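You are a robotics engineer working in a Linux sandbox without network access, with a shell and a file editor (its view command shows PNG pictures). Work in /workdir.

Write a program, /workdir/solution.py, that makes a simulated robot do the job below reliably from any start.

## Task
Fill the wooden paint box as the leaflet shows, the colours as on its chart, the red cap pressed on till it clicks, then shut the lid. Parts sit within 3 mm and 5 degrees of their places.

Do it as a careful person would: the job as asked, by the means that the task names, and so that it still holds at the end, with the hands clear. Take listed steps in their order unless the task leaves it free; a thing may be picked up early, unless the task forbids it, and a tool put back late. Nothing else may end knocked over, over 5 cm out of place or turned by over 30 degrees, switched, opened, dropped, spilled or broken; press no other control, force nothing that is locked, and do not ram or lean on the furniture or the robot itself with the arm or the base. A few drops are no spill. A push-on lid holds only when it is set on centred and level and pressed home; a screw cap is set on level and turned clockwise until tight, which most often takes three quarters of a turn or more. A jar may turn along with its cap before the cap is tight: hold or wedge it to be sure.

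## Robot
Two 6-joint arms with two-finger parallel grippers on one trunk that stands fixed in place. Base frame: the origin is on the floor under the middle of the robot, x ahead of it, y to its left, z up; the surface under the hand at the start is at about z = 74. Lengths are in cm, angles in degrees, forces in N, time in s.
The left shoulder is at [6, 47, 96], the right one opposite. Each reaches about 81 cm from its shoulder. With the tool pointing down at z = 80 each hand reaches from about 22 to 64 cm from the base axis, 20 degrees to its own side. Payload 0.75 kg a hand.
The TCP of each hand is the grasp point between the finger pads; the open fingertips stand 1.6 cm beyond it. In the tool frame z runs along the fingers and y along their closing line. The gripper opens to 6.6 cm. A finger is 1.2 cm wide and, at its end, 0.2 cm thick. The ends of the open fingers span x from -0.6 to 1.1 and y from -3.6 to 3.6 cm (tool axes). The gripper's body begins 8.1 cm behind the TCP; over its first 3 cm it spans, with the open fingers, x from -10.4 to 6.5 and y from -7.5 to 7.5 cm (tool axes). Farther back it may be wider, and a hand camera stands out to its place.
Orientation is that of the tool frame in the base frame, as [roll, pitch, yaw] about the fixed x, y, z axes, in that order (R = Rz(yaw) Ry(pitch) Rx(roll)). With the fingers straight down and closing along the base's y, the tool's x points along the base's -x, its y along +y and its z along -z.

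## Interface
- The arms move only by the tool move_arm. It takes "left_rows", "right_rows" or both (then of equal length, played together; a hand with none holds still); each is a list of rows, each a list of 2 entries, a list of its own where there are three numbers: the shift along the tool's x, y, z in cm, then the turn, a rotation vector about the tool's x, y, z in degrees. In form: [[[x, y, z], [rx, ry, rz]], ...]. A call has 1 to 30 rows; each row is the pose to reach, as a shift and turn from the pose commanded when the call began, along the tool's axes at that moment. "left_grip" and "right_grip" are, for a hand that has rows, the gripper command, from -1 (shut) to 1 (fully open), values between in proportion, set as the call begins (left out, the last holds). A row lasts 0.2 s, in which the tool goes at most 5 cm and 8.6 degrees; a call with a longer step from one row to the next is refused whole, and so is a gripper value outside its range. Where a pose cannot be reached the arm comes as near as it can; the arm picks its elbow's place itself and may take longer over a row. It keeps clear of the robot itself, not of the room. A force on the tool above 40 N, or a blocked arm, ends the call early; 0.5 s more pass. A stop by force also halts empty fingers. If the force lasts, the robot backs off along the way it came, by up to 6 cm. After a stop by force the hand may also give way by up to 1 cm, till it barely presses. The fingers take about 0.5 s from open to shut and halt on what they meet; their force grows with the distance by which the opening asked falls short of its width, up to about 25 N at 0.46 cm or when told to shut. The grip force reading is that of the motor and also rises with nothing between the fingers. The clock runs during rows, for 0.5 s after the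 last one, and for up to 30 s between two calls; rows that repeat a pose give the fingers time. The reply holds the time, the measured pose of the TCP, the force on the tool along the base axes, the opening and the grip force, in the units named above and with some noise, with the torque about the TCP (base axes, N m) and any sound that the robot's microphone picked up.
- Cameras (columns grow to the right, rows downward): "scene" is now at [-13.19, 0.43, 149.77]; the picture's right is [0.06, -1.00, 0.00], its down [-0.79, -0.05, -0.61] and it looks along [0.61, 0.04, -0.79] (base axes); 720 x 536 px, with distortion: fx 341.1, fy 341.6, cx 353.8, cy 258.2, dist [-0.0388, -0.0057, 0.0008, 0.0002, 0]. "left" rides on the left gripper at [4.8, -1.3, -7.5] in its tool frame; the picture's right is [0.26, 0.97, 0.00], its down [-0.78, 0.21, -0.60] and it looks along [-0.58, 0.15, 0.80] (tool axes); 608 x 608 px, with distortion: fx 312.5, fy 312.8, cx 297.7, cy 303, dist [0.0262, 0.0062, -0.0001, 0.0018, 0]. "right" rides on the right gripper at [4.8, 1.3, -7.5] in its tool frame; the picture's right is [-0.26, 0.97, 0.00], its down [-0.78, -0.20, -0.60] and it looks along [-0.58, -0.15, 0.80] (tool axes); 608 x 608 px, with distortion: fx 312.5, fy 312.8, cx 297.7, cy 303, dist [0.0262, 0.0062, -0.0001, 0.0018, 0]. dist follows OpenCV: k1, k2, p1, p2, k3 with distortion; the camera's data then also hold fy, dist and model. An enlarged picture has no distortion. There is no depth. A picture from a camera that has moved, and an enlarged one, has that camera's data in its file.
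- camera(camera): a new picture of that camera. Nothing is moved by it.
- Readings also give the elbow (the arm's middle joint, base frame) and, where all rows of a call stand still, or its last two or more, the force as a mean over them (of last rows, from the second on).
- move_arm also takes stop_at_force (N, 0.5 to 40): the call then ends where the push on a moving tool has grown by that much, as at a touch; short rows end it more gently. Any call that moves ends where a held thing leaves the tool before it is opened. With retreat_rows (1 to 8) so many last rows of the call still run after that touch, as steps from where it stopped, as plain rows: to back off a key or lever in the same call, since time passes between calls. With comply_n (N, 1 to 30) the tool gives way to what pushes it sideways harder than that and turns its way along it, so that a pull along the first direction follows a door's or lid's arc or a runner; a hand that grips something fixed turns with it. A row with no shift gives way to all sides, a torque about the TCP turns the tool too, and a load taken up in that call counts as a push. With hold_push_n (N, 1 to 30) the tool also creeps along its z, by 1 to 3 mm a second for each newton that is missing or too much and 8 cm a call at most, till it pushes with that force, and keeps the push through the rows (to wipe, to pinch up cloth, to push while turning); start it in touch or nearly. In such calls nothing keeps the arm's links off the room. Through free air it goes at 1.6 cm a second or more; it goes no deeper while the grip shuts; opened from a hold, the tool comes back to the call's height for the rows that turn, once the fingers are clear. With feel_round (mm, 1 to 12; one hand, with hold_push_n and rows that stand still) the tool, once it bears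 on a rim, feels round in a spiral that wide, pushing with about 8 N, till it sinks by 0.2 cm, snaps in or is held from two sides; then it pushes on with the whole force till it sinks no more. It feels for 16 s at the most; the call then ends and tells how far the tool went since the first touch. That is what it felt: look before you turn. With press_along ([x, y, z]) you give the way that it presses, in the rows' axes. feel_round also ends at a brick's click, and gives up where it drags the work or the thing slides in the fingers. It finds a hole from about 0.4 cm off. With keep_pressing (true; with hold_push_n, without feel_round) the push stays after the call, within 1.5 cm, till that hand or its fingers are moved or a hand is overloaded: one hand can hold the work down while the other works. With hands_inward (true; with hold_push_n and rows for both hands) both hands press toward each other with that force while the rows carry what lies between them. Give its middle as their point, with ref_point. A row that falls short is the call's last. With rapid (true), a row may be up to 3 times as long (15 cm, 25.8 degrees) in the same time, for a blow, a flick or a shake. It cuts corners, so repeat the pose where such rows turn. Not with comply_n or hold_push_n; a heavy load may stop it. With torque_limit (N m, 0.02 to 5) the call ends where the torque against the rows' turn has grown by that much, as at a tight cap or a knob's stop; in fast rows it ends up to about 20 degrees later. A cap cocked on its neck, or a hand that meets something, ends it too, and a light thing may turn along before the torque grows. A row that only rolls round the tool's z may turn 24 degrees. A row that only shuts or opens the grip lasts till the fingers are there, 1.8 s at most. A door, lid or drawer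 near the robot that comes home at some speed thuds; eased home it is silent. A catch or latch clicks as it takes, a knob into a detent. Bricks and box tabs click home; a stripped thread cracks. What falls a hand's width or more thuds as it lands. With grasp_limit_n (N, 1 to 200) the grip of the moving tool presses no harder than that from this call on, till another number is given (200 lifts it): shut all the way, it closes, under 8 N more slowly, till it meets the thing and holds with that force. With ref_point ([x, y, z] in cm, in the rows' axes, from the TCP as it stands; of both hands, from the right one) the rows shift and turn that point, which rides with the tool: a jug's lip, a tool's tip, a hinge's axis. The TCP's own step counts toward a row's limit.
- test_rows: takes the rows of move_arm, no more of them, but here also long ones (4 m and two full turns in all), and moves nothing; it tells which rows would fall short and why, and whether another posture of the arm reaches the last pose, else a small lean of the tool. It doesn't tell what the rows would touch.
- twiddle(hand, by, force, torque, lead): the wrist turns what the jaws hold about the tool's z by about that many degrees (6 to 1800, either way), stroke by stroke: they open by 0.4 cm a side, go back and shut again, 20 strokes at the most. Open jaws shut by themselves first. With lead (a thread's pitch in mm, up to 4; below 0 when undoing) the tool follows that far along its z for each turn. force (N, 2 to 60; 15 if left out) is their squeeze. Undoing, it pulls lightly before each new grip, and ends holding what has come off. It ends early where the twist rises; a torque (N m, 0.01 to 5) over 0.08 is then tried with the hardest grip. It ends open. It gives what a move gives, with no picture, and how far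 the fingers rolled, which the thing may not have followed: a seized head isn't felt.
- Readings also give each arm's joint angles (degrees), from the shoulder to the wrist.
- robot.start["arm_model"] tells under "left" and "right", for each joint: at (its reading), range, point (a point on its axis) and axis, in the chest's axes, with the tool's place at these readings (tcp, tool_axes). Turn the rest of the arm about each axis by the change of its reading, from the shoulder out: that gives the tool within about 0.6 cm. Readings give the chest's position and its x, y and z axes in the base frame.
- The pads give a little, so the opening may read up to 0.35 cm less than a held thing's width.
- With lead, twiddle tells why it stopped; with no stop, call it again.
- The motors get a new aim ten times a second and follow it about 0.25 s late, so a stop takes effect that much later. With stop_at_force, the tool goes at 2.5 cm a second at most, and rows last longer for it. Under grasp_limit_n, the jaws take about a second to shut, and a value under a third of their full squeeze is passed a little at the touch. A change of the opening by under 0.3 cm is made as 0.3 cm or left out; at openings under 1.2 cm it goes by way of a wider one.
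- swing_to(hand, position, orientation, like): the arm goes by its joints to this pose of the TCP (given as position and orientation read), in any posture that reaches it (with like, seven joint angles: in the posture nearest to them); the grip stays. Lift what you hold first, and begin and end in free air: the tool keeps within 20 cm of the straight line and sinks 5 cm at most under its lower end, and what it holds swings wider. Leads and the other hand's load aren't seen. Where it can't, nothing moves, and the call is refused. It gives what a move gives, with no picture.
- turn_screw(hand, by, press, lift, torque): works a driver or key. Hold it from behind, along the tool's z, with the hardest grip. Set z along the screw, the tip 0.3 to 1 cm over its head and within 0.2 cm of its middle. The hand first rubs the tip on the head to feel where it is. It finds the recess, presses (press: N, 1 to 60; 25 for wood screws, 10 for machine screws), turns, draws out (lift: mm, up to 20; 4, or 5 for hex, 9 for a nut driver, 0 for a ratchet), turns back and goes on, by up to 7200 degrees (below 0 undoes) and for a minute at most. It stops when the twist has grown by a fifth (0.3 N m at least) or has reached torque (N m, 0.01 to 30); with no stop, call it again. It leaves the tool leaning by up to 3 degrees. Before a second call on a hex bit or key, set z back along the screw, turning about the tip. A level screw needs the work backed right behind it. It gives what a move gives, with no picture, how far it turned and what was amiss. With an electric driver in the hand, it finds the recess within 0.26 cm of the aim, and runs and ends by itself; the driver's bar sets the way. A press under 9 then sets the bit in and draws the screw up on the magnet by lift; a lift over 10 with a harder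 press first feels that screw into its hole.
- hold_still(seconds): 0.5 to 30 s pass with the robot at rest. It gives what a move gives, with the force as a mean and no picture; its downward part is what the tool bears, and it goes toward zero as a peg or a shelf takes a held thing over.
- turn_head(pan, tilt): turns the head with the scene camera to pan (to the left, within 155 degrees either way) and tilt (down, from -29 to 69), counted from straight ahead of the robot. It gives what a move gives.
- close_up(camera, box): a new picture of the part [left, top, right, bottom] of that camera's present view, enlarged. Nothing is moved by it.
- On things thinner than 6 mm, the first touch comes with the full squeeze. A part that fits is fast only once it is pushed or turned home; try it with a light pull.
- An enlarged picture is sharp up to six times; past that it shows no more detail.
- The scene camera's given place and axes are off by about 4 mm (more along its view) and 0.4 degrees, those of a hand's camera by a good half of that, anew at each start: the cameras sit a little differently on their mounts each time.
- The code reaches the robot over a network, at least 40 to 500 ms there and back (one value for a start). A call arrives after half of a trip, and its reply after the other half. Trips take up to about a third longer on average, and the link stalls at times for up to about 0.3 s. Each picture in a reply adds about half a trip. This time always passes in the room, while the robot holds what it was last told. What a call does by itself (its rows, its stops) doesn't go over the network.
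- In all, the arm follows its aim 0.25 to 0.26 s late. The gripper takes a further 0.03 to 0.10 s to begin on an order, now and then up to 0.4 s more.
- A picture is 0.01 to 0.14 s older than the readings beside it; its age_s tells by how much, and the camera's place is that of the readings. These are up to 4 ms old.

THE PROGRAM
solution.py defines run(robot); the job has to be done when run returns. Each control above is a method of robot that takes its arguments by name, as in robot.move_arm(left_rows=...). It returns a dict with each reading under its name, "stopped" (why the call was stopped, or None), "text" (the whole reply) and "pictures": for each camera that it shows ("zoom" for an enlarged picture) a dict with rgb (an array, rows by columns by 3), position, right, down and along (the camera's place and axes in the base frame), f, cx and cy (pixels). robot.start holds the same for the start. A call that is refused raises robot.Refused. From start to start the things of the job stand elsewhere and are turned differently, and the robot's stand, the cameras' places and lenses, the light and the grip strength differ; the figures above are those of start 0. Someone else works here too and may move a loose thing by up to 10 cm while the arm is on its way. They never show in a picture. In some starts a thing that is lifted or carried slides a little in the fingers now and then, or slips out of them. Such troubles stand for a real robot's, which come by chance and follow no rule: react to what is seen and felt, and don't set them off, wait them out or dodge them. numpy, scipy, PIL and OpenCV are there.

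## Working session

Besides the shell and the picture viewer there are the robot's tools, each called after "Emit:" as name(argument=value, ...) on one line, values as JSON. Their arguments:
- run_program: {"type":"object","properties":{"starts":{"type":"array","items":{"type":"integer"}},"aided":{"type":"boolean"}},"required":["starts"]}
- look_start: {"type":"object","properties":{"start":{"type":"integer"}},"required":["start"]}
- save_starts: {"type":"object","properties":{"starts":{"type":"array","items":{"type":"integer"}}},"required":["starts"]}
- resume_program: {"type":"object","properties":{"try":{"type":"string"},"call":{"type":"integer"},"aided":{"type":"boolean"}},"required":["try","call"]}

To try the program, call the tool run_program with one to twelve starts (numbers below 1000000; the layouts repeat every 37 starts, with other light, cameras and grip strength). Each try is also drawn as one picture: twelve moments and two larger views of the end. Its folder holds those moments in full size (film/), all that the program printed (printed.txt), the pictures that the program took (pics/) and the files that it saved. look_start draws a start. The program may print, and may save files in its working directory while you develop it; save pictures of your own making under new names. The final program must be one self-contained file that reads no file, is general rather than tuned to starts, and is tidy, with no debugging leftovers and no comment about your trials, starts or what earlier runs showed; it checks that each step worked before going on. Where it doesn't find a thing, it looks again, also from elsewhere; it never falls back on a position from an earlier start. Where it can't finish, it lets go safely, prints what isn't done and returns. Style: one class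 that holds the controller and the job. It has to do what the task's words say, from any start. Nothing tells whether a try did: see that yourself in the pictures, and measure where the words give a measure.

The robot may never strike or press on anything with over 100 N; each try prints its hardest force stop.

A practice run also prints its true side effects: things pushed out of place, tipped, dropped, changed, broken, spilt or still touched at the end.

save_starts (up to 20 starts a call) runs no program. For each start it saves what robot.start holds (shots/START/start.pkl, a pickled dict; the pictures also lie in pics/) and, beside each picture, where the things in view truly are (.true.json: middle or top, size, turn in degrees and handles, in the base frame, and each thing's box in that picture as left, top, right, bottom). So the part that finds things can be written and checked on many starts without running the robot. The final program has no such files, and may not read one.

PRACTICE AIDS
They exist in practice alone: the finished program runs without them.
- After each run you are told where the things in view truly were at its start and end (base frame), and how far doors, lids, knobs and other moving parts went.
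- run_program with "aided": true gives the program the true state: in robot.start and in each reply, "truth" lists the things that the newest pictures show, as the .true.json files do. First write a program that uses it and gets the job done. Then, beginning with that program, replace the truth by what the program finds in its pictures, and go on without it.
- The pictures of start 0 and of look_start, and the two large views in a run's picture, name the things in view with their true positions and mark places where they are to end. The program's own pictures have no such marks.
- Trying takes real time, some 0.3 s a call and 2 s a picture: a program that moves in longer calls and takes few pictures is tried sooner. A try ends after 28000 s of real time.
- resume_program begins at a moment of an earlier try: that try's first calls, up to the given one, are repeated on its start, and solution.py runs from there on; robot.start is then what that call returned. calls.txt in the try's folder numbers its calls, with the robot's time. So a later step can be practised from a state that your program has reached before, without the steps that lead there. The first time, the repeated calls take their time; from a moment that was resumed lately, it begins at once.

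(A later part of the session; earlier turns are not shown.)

View /workdir/view/a.png

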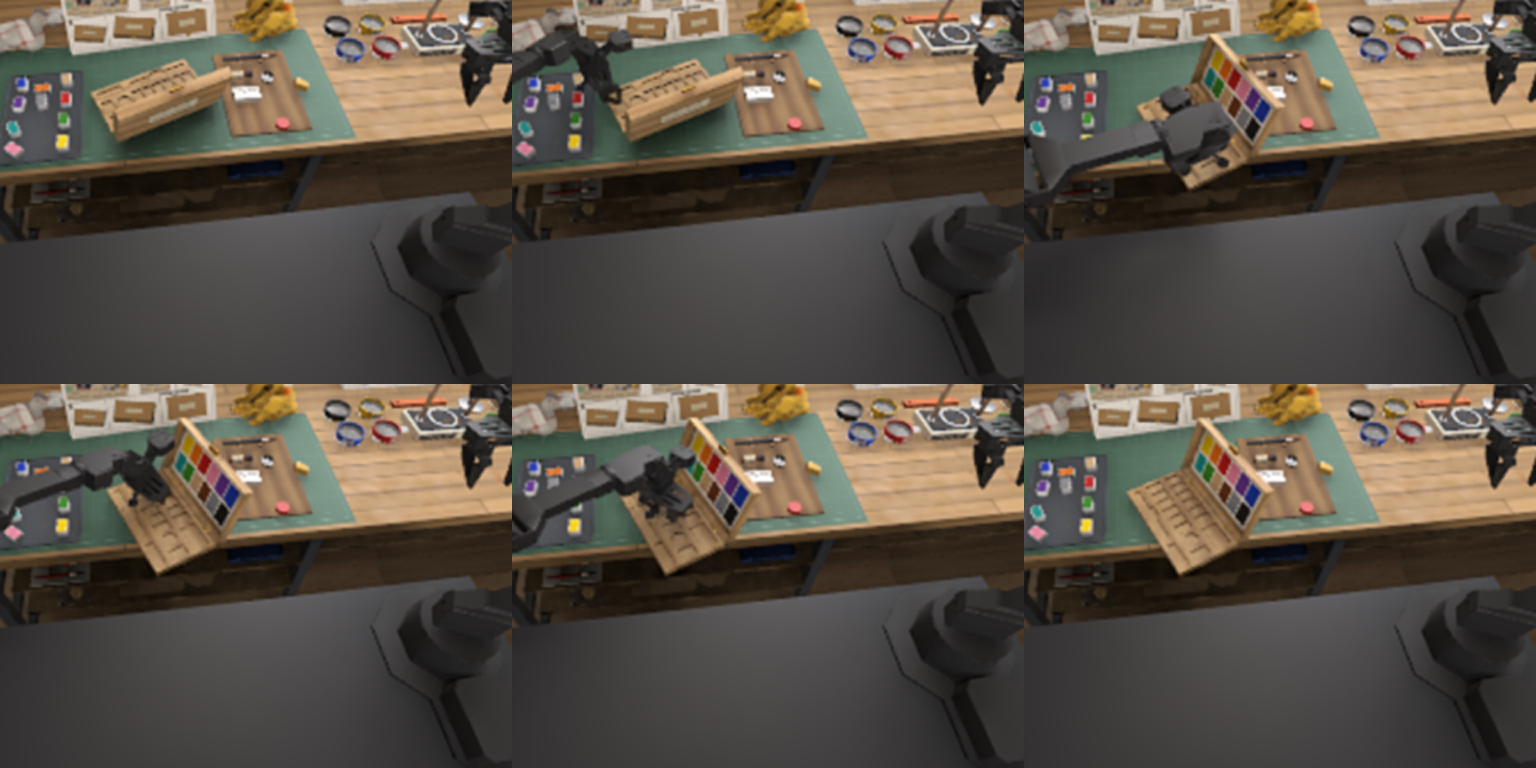

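```bash
cd /workdir; ls; wc -l src/* exp/* tools/*; cat src/00_head.py src/10_geom.py
```

```text
exp
lib.py
pics
runs
shots
solution.py
src
start0
tools
view
    44 src/00_head.py
   179 src/10_geom.py
   249 src/20_fit.py
    91 src/30_models.py
     3 src/40_parts.py
   389 src/60_job.py
    26 exp/arm.py
    41 exp/base.py
   210 exp/cal.pkl
    11 exp/common.py
    21 exp/e2.py
    17 exp/e3.py
    33 exp/e4.py
    26 exp/e5.py
    28 exp/e6.py
    24 exp/e7.py
    10 exp/e8.py
    21 exp/e9.py
     5 tools/build.sh
    18 tools/d.py
    16 tools/sheet.py
    14 tools/tile.py
    26 tools/u.py
  1502 total
"""Fills the wooden paint box as its leaflet shows, and shuts the lid.

Lengths are in cm and angles in degrees. A pose is a 4 x 4 matrix. The box's frame lies in the
middle of its deck, x to the right as seen from the front, y toward the hinge. A part's frame lies
in the middle of its underside, with the axes that the box has once the part is in its pocket.
"""
from itertools import product
from types import SimpleNamespace as Record

import cv2
import numpy as np
from scipy.optimize import least_squares, linear_sum_assignment
from scipy.spatial.transform import Rotation

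X, Y, Z = np.eye(3)

# The arms.
SHOULDER = {'left': np.array([6., 47., 96.]), 'right': np.array([6., -47., 96.])}
SENSE = {'left': -1, 'right': 1}
UPPER_ARM, ELBOW_OFFSET, FOREARM, HAND = 30.0, 5.96, 30.0, 19.97
JOINT_RANGE = np.array([[-120, 120], [-100, 69], [22, 172], [-120, 120], [12, 122], [-170, 170]])
FULL_OPENING = 6.6
TIP = np.array([0.25, 0, 1.6])
HANDS = ('left', 'right')
ERROR_SPREAD = np.repeat([1.5, 1, 1, 4, 4, 5, 0.7, 0.4, 0.15, 0.3], [1, 1, 1, 1, 1, 1, 3, 3, 3, 3])
PLINTH_FRONT, PLINTH_TOP = 17.4, 83.4
EASY_REACH = 58.0

# The box.
TABLE = 74.0
BENCH_MIDDLE = np.array([45., 0., TABLE])
BOX_LENGTH, BOX_WIDTH, BOX_HEIGHT = 27.0, 15.0, 1.4
DECK = TABLE + BOX_HEIGHT
POCKET_DEPTH = 0.8
LID_OPEN, LID_DEPTH = 112.0, 2.2
COLOURS = ['yellow', 'orange', 'red', 'pink', 'purple', 'blue',
           'teal', 'green', 'beige', 'brown', 'grey', 'black']
POCKETS = {name: (-11.3 + 2.9 * (i % 6), 4.35 - 5.3 * (i // 6), 2.5, 3.9)
           for i, name in enumerate(COLOURS)}
POCKETS.update(dish=(9.1, 4.35, 6.7, 3.9), pad=(11.2, -0.95, 2.7, 3.9), pot=(7.0, -0.95, 3.3, 3.3),
               vial=(9.0, -5.55, 6.4, 1.95), brush=(-4.5, -5.55, 15.8, 1.35))
FINGER_RECESS = (-4.5, -5.55, 3.6, 3.1)


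def turn(axis, degrees=1.0):
    """Rotation matrix about an axis whose length scales the angle."""
    return cv2.Rodrigues(np.radians(np.asarray(axis, float) * degrees))[0]


def rotvec(R):
    return Rotation.from_matrix(R[:3, :3]).as_rotvec(degrees=True)


def pose(p=(0, 0, 0), R=np.eye(3)):
    T = np.eye(4)
    T[:3, :3], T[:3, 3] = R[:3, :3], p
    return T


def flat(x, y, z, yaw=0.0):
    return pose((x, y, z), turn(Z, yaw))


def inv(T):
    return pose(-T[:3, :3].T @ T[:3, 3], T[:3, :3].T)


def carry(T, points):
    return np.asarray(points, float) @ T[:3, :3].T + T[:3, 3]


def yaw_of(T):
    return np.degrees(np.arctan2(T[1, 0] - T[0, 1], T[0, 0] + T[1, 1]))


def tilt_of(T):
    return np.degrees(np.arccos(np.clip(T[2, 2], -1, 1)))


def wrap(degrees, period=360.0):
    return (degrees + period / 2) % period - period / 2


def norm(v):
    return np.linalg.norm(v, axis=-1)


def unit(v):
    return v / np.maximum(norm(v), 1e-9)[..., None]


def blend(A, B, share):
    """The pose that lies this share of the way from A to B."""
    return pose(A[:3, 3] + share * (B[:3, 3] - A[:3, 3]),
                A[:3, :3] @ turn(rotvec(inv(A) @ B), share))


def leaning(azimuth, lean):
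    """Tool axes: fingers down, the wrist leaning toward the azimuth with the camera under it."""
    return turn(Z, azimuth) @ turn(X, 180) @ turn(Y, -lean)


def raised(T, height):
    return flat(0, 0, height) @ T


def about(point, R):
    """The turn R about a point."""
    return pose(point - R @ np.asarray(point, float), R)


def between(A, B, step=3.0, degrees=6.0):
    """Evenly spaced poses that lead from A to B."""
    count = int(max(norm(B[:3, 3] - A[:3, 3]) / step, norm(rotvec(inv(A) @ B)) / degrees)) + 1
    return [blend(A, B, (i + 1) / count) for i in range(count)]


def sweep(A, B, via, spin):
    """Poses from A to B that turn about the vertical, by spin more than they must, and pass a spot."""
    R = B[:3, :3] @ A[:3, :3].T
    yaw = yaw_of(R)
    rest = rotvec(turn(Z, -yaw) @ R)
    a, b = A[:3, 3], B[:3, 3]
    bend = 0 * Z if via is None else np.r_[via - (a + b)[:2] / 2, 0]
    count = int(max((norm(b - a) + 2.5 * norm(bend)) / 3, (abs(yaw + spin) + norm(rest)) / 6.5)) + 1
    return [pose(a + s * (b - a) + 4 * s * (1 - s) * bend, turn(Z, s * (yaw + spin)) @ turn(rest, s) @ A[:3, :3])
            for s in np.arange(1, count + 1) / count]


def shift_between(A, B, radius=10.0):
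    """How far apart two poses put the points of a thing of this radius."""
    return norm(A[:3, 3] - B[:3, 3]) + radius * np.radians(norm(rotvec(inv(A) @ B)))


def hull_points(size):
    """Points on the surface of a block that stands on the origin."""
    axes = [np.linspace(-length / 2, length / 2, int(length / 1.5) + 2) for length in size]
    return np.stack(np.meshgrid(*axes), -1).reshape(-1, 3) + size[2] / 2 * Z


def twisted(twist):
    """The pose that a small twist (shift, turn in radians) leads to."""
    v, w = twist[:3], twist[3:]
    return pose(v + np.cross(w, v) / 2 + np.cross(w, np.cross(w, v)) / 6, turn(np.degrees(w)))


def forward(hand, q):
    """Pose of the TCP at these six joint angles."""
    s = SENSE[hand]
    upper = turn(Z, s * q[0]) @ turn(Y, q[1])
    fore = upper @ turn(Y, q[2])
    tool = fore @ turn(Z, s * q[3]) @ turn(Y, q[4]) @ turn(Z, s * q[5])
    return pose(SHOULDER[hand] + upper @ [ELBOW_OFFSET, 0, UPPER_ARM] + FOREARM * fore[:, 2]
                + HAND * tool[:, 2], tool)


def backward(hand, T):
    """Joint angles for a pose of the TCP; beyond its reach the arm is stretched out."""
    s = SENSE[hand]
    wrist = T[:3, 3] - HAND * T[:3, 2] - SHOULDER[hand]
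    upper, reach = np.hypot(UPPER_ARM, ELBOW_OFFSET), np.sqrt(wrist @ wrist)
    offset = np.degrees(np.arctan2(ELBOW_OFFSET, UPPER_ARM))
    bend, rise, slope = np.degrees(np.arccos(np.clip(
        [(reach ** 2 - upper ** 2 - FOREARM ** 2) / (2 * upper * FOREARM),
         (reach ** 2 + upper ** 2 - FOREARM ** 2) / (2 * upper * reach), wrist[2] / reach], -1, 1)))
    azimuth = np.degrees(np.arctan2(wrist[1], wrist[0]))
    q2, q3 = slope - rise - offset, bend + offset
    M = (turn(Z, azimuth) @ turn(Y, q2 + q3)).T @ T[:3, :3]
    q4, q5, q6 = np.degrees(np.arctan2([M[1, 2], np.hypot(M[0, 2], M[1, 2]), M[2, 1]],
                                       [M[0, 2], M[2, 2], -M[2, 0]]))
    return np.array([s * azimuth, q2, q3, s * q4, q5, s * q6])


def drawn_in(hand, T):
    """The pose, drawn level toward the shoulder as far as is needed to reach it with ease."""
    wrist = T[:3, 3] - HAND * T[:3, 2] - SHOULDER[hand]
    excess = norm(wrist[:2]) - np.sqrt(EASY_REACH ** 2 - wrist[2] ** 2)
    return pose(-max(excess, 0) * unit(wrist * (1, 1, 0))) @ T


def forearm_points(hand, q):
    """Points along the underside of the forearm."""
    upper = turn(Z, SENSE[hand] * q[0]) @ turn(Y, q[1])
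    along = (upper @ turn(Y, q[2]))[:, 2]
    return SHOULDER[hand] + upper @ [ELBOW_OFFSET, 0, UPPER_ARM] + np.outer(np.arange(10, 31, 2.5), along) - 3.5 * Z


def slack(q):
    """By how many degrees the joint angles lie inside their working ranges."""
    return min((q - JOINT_RANGE[:, 0]).min(), (JOINT_RANGE[:, 1] - q).min())


def droop(q):
    """By how much the soft joints settle below their aim, and how wide their friction's band is."""
    load = 0.61 * np.sin(np.radians(q[1] + 11)) + 0.4 * np.sin(np.radians(q[1] + q[2]))
    return (np.array([0, 1.45 * load, 0.55, 0, 0, 0]),
            np.array([0.2, 0.15 + 0.6 * abs(load), 0.3, 0.15, 0.12, 0.15]))


def true_pose(hand, errors, q):
    """Where the tool truly is at these readings, given the errors of the joints, base and hand."""
    return base_error(errors) @ forward(hand, q + errors[:6]) @ pose(errors[12:15], turn(errors[15:]))


def true_angles(hand, errors, T):
    """The joint readings at which the tool truly has this pose."""
    return backward(hand, inv(base_error(errors)) @ T @ inv(pose(errors[12:15], turn(errors[15:])))) - errors[:6]


def base_error(errors):
    return pose(errors[6:9]) @ about(BENCH_MIDDLE, turn(errors[9:12]))


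def gap(points, blocks):
    """The least distance of the points from blocks (pose, size) that stand on their poses."""
    least = np.inf
    for T, size in blocks:
        half = np.asarray(size) / 2
        out = np.abs((points - T[:3, 3]) @ T[:3, :3] - half * Z) - half
        least = min(least, (norm(np.maximum(out, 0)) + np.minimum(out.max(1), 0)).min())
    return least
```

```bash
cd /workdir; cat src/20_fit.py src/30_models.py src/40_parts.py
```

```text
def view_of(picture):
    """A picture with its lens and with the camera's pose as it is read."""
    axes = np.column_stack([picture['right'], picture['down'], picture['along']])
    return Record(image=np.asarray(picture['rgb'], np.float32),
                  pose=pose(picture['position'], Rotation.from_matrix(axes).as_matrix()),
                  focal=np.array([picture['f'], picture.get('fy', picture['f'])]),
                  centre=np.array([picture['cx'], picture['cy']]),
                  dist=np.asarray(picture.get('dist', np.zeros(5)), float))


def project(view, points):
    """Pixels of points that are given in the camera's frame."""
    depth = np.maximum(points[..., 2], 0.2)
    x, y = np.clip(points[..., 0] / depth, -2, 2), np.clip(points[..., 1] / depth, -2, 2)
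    k1, k2, p1, p2 = view.dist[:4]
    r2 = np.minimum(x * x + y * y, 3.0)
    gain = 1 + k1 * r2 + k2 * r2 * r2
    return np.stack([x * gain + 2 * p1 * x * y + p2 * (r2 + 2 * x * x),
                     y * gain + 2 * p2 * x * y + p1 * (r2 + 2 * y * y)], -1) * view.focal + view.centre


def pixels(view, points):
    """Pixels of points that are given in the base frame."""
    return project(view, carry(inv(view.pose), points))


def sample(image, uv):
    uv = np.asarray(uv, np.float32)
    return cv2.remap(image, uv[..., 0], uv[..., 1], cv2.INTER_LINEAR, borderMode=cv2.BORDER_REPLICATE)


def inside(view, uv, border=3):
    height, width = view.image.shape[:2]
    return ((uv >= border) & (uv < np.array([width, height]) - border - 1)).all(-1)


def line(a, b, lighter=(0, 0, 0), step=0.25, gap=0.15):
    """Samples along an edge: rows of place, direction and the side that looks lighter, if known."""
    a, b = np.asarray(a, float), np.asarray(b, float)
    length = norm(b - a)
    shares = np.linspace(gap, length - gap, max(2, int(length / step))) / length
    rest = np.tile(np.r_[(b - a) / length, lighter], (len(shares), 1))
    return np.column_stack([a + shares[:, None] * (b - a), rest])


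def outline(corners, z, outward=0, **spacing):
    """Edges of a level anticlockwise polygon; outward is 1 if it is lighter outside, -1 if inside."""
    corners = [np.array([x, y, z]) for x, y in corners]
    return np.vstack([line(a, b, outward * np.cross(unit(b - a), Z), **spacing)
                      for a, b in zip(corners, corners[1:] + corners[:1])])


def rectangle(x, y, length, width):
    return [(x + i * length / 2, y + j * width / 2) for i, j in ((-1, -1), (1, -1), (1, 1), (-1, 1))]


def ring(x, y, z, radius, outward=0, count=40):
    a = np.arange(count) * 2 * np.pi / count
    out = np.column_stack([np.cos(a), np.sin(a), 0 * a])
    return np.column_stack([radius * out + [x, y, z], np.cross(Z, out), outward * out])


def moved(T, edges):
    return np.column_stack([carry(T, edges[:, :3]), edges[:, 3:6] @ T[:3, :3].T, edges[:, 6:9] @ T[:3, :3].T])


def behind(points, eye, T, size, margin=0.0):
    """Which points are hidden from the eye by a block that stands on the pose T."""
    half = np.asarray(size) / 2
    a, b = carry(inv(T), eye) - half * Z, carry(inv(T), points) - half * Z
    way = np.where(np.abs(b - a) < 1e-9, 1e-9, b - a)
    t1, t2 = (-half - margin - a) / way, (half + margin - a) / way
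    near, far = np.minimum(t1, t2).max(-1), np.maximum(t1, t2).min(-1)
    return (near < far) & (near < 1) & (far > 0)


def freedom(frame, shifts, turns):
    """How far a thing may be off: shifts along and turns about a frame's axes, as twists (v, w)."""
    origin, axes = frame[:3, 3], frame[:3, :3].T
    twists = [np.r_[axis * s, 0, 0, 0] for axis, s in zip(axes, np.broadcast_to(shifts, 3)) if s]
    for axis, degrees in zip(axes, np.broadcast_to(turns, 3)):
        if degrees:
            w = axis * np.radians(degrees)
            twists.append(np.r_[np.cross(origin, w), w])
    return np.array(twists)


def edge_scan(view, T, edges, twists, reach, stride):
    """Contrast across each model edge, and how many pixels each twist moves that edge."""
    C = inv(view.pose) @ T
    points = carry(C, edges[:, :3])
    uv = project(view, points)

    def image_way(ways):
        return (project(view, points + 0.01 * ways @ C[:3, :3].T) - uv) / 0.01

    along = unit(image_way(edges[:, 3:6]))
    across = along[:, ::-1] * [1, -1]
    lighter = np.sign((image_way(edges[:, 6:9]) * across).sum(1))
    gain = np.column_stack([(image_way(t[:3] + np.cross(t[3:], edges[:, :3])) * across).sum(1)
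                            for t in twists])
    offsets = np.arange(-reach - 1, reach + 2) * stride
    spots = uv[:, None] + offsets[:, None] * across[:, None]
    image = cv2.GaussianBlur(view.image, (0, 0), 0.7 * stride)
    strip = sum(sample(image, spots + k * stride * along[:, None]) for k in (-2, -1, 0, 1, 2)) / 5
    slope = (strip[:, 2:] - strip[:, :-2]) / (strip[:, 1:-1].mean(2, keepdims=True) / 2 + 60)
    signed = slope.mean(2) * lighter[:, None]
    contrast = np.where(lighter[:, None] == 0, norm(slope) / np.sqrt(3), np.maximum(signed, -0.25 * signed))
    valid = inside(view, spots[:, 1:-1])
    if hasattr(view, 'hidden'):
        valid &= sample(view.hidden, spots[:, 1:-1]) < 0.5
    return contrast * valid, gain, valid[:, reach] & (points[:, 2] > 0.5)


def fit(view, guess, model, twists, search=True, weight=1.0):
    """Pose at which a model's edges lie on the picture's edges.

    model(eye) gives the edges that show from that place in its frame; twists, in that frame too,
    tell how far off the guess may be. The result tells the share of the edges that were met.
    """
    rng = np.random.default_rng(0)
    state = np.zeros(len(twists))
    result = Record(pose=guess, met=0.0, count=0, off=0.0, spread=np.inf)

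    def scan(reach, stride):
        T = guess @ twisted(state @ twists)
        edges = model(carry(inv(T), view.pose[:3, 3]))
        if len(edges) < 8:
            return None
        contrast, gain, shown = edge_scan(view, T, edges, twists, reach, stride)
        return (contrast[shown], gain[shown], edges[shown]) if shown.sum() >= 8 else None

    first = scan(2, 1)
    if first is None:
        return result
    span = np.percentile(norm(first[1]), 80)
    scale = 1.0
    while search and span * scale > 1.2:
        stride = max(1.0, span * scale / 10)
        found = scan(32, stride)
        if found is None:
            return result
        contrast, gain, _ = found
        keep = rng.permutation(len(gain))[:350]
        contrast, gain = contrast[keep], gain[keep] / stride
        score = (contrast / (contrast + 0.06)).astype(np.float32)
        rows = np.arange(len(gain))
        mean, root = np.zeros(len(state)), scale * np.eye(len(state))
        for blur in (2.5, 2.0, 1.5, 1.2, 1.0, 1.0):
            soft = cv2.GaussianBlur(score, (0, 0), blur, sigmaY=0.01)
            soft = np.pad(soft - soft.mean(1, keepdims=True), ((0, 0), (1, 1)))
            tries = mean + rng.standard_normal((1500, len(state))) @ root.T
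            total = soft[rows, np.clip(np.rint(tries @ gain.T).astype(int) + 33, 0, 66)].sum(1)
            best = tries[np.argsort(0.4 * ((tries + state) ** 2).sum(1) - total)[:40]]
            mean = best[:12].mean(0)
            root = np.linalg.cholesky(1.3 * np.cov(best.T).reshape(len(state), -1) + 1e-5 * np.eye(len(state)))
        state = state + mean
        scale *= 0.3
    for reach, limit in ((6, 4.0), (4, 2.5), (3, 1.6), (3, 1.3)):
        found = scan(reach, 1)
        if found is None:
            return result
        contrast, gain, edges = found
        rows, steps = np.arange(len(gain)), np.arange(1 - reach, reach)
        middle = contrast[:, 1:-1]
        peaks = middle * ((middle >= contrast[:, :-2]) & (middle > contrast[:, 2:]) & (contrast[:, :-2] > 0))
        k = (np.sqrt(peaks) * np.exp(-0.5 * (steps / limit) ** 2)).argmax(1)
        before, peak, after = contrast[rows, k], contrast[rows, k + 1], contrast[rows, k + 2]
        miss = steps[k] + np.clip(0.5 * (before - after) / np.minimum(before - 2 * peak + after, -1e-6), -1, 1)
        trust = np.clip((peaks[rows, k] - 0.015) / 0.06, 0, 1)
        change = np.zeros(len(state))
        for _ in range(5):
            rest = miss - gain @ change
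            w = weight * trust / (1 + (2.5 * rest / limit) ** 2) ** 2
            normal = gain.T @ (gain * w[:, None]) + np.eye(len(state))
            change = np.linalg.solve(normal, gain.T @ (w * miss) - state)
        state = state + change
    met = (trust > 0.15) & (np.abs(rest) < 1.0)
    return Record(pose=guess @ twisted(state @ twists), met=met.mean(), count=int(met.sum()),
                  off=np.abs(state).max(), edges=edges, hit=met, rest=rest,
                  spread=np.sqrt(np.trace(twists[:, :3].T @ np.linalg.inv(normal) @ twists[:, :3])))


def plan_view(view, area, z, scale):
    """A picture redrawn from above on a level plane: its points, its colours and what shows."""
    xs, ys = np.arange(area[0], area[1], 1 / scale), np.arange(area[2], area[3], 1 / scale)
    points = np.stack(np.broadcast_arrays(xs[:, None], ys, float(z)), -1)
    uv = pixels(view, points)
    density = view.focal[0] / norm(points.mean((0, 1)) - view.pose[:3, 3]) / scale
    shown = inside(view, uv)
    if hasattr(view, 'hidden'):
        shown &= sample(view.hidden, uv) < 0.5
    return points, sample(cv2.GaussianBlur(view.image, (0, 0), 0.3 + 0.35 * density), uv), shown


def edge_maps(image, shown):
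    """For 16 directions, how well each spot fits an edge that is lighter that way, then any edge."""
    level = np.log(image + 30)
    dx, dy = (cv2.Sobel(level, cv2.CV_32F, i, 1 - i) / 4 for i in (0, 1))
    signed, plain = [], []
    for a in np.arange(16) * np.pi / 8:
        across, along = dx * np.cos(a) + dy * np.sin(a), dy * np.cos(a) - dx * np.sin(a)
        scale = norm(across) + norm(along) + 0.25
        signed.append((np.maximum(across.sum(2) / np.sqrt(3), 0) - norm(along) / 2) / scale)
        plain.append((norm(across) - norm(along)) / scale)
    return [cv2.GaussianBlur((m * shown).astype(np.float32), (0, 0), 0.7) for m in signed + plain]


def search(view, model, area, z, yaws, scale, count=3, likely=None):
    """Poses on a level plane at which a model's edges best match the picture, the best first.

    likely(colours) may tell for each spot how much it looks like the thing's middle.
    """
    eye = view.pose[:3, 3]
    middle = np.array([(area[0] + area[1]) / 2, (area[2] + area[3]) / 2, z])
    templates = []
    for yaw in yaws:
        T = flat(*middle, yaw)
        edges = moved(T, model(carry(inv(T), eye)))

        def shadow(points):
            return (eye + (points - eye) * ((z - eye[2]) / (points[:, 2:] - eye[2])) - middle)[:, :2]

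        spots = shadow(edges[:, :3])
        across = (shadow(edges[:, :3] + 0.01 * edges[:, 3:6]) - spots)[:, ::-1] * [1, -1]
        lighter = np.sign(((shadow(edges[:, :3] + 0.01 * edges[:, 6:]) - spots) * across).sum(1))
        way = np.rint(np.arctan2(across[:, 1], across[:, 0]) * 8 / np.pi) + 8 * (lighter < 0)
        templates.append(np.column_stack([np.rint(spots * scale), way % 16 + 16 * (lighter == 0)]).astype(int))
    border = max(np.abs(t[:, :2]).max(initial=0) for t in templates) + 1
    points, image, shown = plan_view(view, np.add(area, np.array([-1, 1, -1, 1]) * border / scale), z, scale)
    maps = edge_maps(image, shown)
    core = np.s_[border:-border, border:-border]
    rows, columns = shown[core].shape
    scores = np.zeros((len(yaws), rows, columns), np.float32)
    for score, template in zip(scores, templates):
        for i, j, k in template + [border, border, 0]:
            score += maps[k][i:i + rows, j:j + columns]
        score /= max(len(template), 20)
    best = scores.max(0)
    if likely:
        best *= cv2.GaussianBlur((likely(image) * shown).astype(np.float32), (0, 0), 0.5 * scale)[core]
    found = []
    for _ in range(count):
        i, j = np.unravel_index(best.argmax(), best.shape)
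        found.append(Record(pose=flat(*points[core][i, j], yaws[scores[:, i, j].argmax()]), score=best[i, j]))
        cv2.circle(best, (int(j), int(i)), int(2 * scale), -1, -1)
    return found


def lid_frame(angle):
    """The lid's frame in the box's: on the hinge, y toward the back of the shut lid, z its top."""
    return pose((0, BOX_WIDTH / 2, 0), turn(X, -angle))


def pocket_outlines():
    """Corners of the straight-sided pockets."""
    shapes = {name: rectangle(*POCKETS[name]) for name in POCKETS if name not in ('pot', 'brush')}
    a, b, c, d = rectangle(*POCKETS['brush'])
    e, f, g, h = rectangle(*FINGER_RECESS)
    shapes['brush'] = [a, (e[0], a[1]), e, f, (f[0], a[1]), b, c, (g[0], c[1]), g, h, (h[0], c[1]), d]
    return shapes


def deck_edges(eye, filled=(), step=0.25):
    """The edges of the box's lower half that show from the eye, but for the filled pockets' rims."""
    edges = [outline(corners, 0, 1, step=step) for name, corners in pocket_outlines().items()
             if name not in filled]
    if 'pot' not in filled:
        edges.append(ring(*POCKETS['pot'][:2], 0, POCKETS['pot'][2] / 2, 1, int(10 / step)))
    rim = outline(rectangle(0, 0, BOX_LENGTH, BOX_WIDTH), 0, -1, step=step)
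    edges = np.vstack(edges + [rim[rim[:, 1] < BOX_WIDTH / 2 - 0.1]])
    lid = lid_frame(LID_OPEN) @ pose((0, -BOX_WIDTH / 2, 0))
    return edges[~behind(edges[:, :3], eye, lid, (BOX_LENGTH, BOX_WIDTH, LID_DEPTH), 0.1)]


def box_blocks(box, angle=LID_OPEN):
    """The box's lower half and its lid as blocks."""
    return [(box @ pose((0, 0, -BOX_HEIGHT)), (BOX_LENGTH, BOX_WIDTH, BOX_HEIGHT)),
            (box @ lid_frame(angle) @ pose((0, -BOX_WIDTH / 2, 0)), (BOX_LENGTH, BOX_WIDTH + 0.6, LID_DEPTH))]


def plinth():
    """The block that the arms stand on."""
    return pose((PLINTH_FRONT - 40, 0, PLINTH_TOP - 20)), (80, 200, 20)


def finger_section(back, opening, side):
    """Corners of a finger's cross-section this far behind its tip, in the tool frame."""
    inner, outer = opening / 2 + 0.09 * back, opening / 2 + 0.14 + 0.44 * back
    low, high = TIP[0] - 0.5 - 0.35 * back, TIP[0] + 0.5 + 0.2 * back
    return np.array([[x, side * y, TIP[2] - back] for x, y in ((low, inner), (high, inner), (high, outer), (low, outer))])


def finger_edges(eye):
    """The outline of the open fingers' ends as the hand's camera sees it."""
    edges = []
    for side in (-1, 1):
        tip, root = finger_section(0, FULL_OPENING, side), finger_section(3.2, FULL_OPENING, side)
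        edges += [line(tip[2], root[2], step=0.1), line(tip[0], root[0], step=0.1), line(tip[0], tip[1], step=0.05)]
    return np.vstack(edges)


def gripper_points(opening):
    """Points on the fingers and points on the gripper's body, in the tool frame."""
    sections = [finger_section(back, opening, side) for side in (-1, 1) for back in (0, 0.4, 0.8, 1.3, 2, 3, 4.5, 6.5)]
    fingers = np.vstack(sections + [(s + np.roll(s, 1, 0)) / 2 for s in sections])

    def grid(xs, ys, zs):
        return np.stack(np.meshgrid(xs, ys, zs), -1).reshape(-1, 3)

    return fingers, np.vstack([grid([-3.3, 0, 3.3], np.linspace(-7.5, 7.5, 7), [-8.1, -11]),
                               grid([-10.4, -8, -5.5], [-2.5, 0, 2.5], [-10, -13, -15.5]),
                               grid([4, 6.5], [-2.6, 0, 2.6], [-7, -9.5]),
                               grid([-3.5, 3.5], [-3.5, 0, 3.5], [-13.5, -16, -18.5, -21, -23.5])])


def finger_mask(view, tool, opening):
    """Where the fingers hide the picture."""
    mask = np.zeros(view.image.shape[:2], np.float32)
    for side in (-1, 1):
        wedge = np.vstack([finger_section(back, opening, side) for back in (0, 7.5)])
        knuckle = np.array([[x, side * (opening / 2 + y), z] for x in (-1, 2.3) for y in (1.2, 4) for z in (-3.4, -6)])
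        for points in (wedge, knuckle):
            hull = cv2.convexHull(pixels(view, carry(tool, points)).astype(np.float32))
            cv2.fillConvexPoly(mask, np.rint(hull).astype(np.int32), 1.0)
    return cv2.dilate(mask, np.ones((2 * int(1 + view.focal[0] / 300) + 1,) * 2, np.uint8))


def pinches():
    """Where the fingers can take hold of the empty box: the tips' place, the azimuths, the span."""
    sites = [((POCKETS[name][0], POCKETS[name][1]), (90, -90), 3.3) for name in COLOURS[1:5] + COLOURS[7:11]]
    sites += [((-11.575, y), (90, -90), 3.85) for y in (4.35, -0.95)]
    return sites + [((POCKETS[name][0], -5.2), (0, 180), 4.6) for name in COLOURS[6:] + ['pad']]


def tips_at(point, R):
    """The tool's pose with these axes that has its fingertips at the point."""
    return pose(point, R) @ pose(-TIP)


PARTS = {}
```

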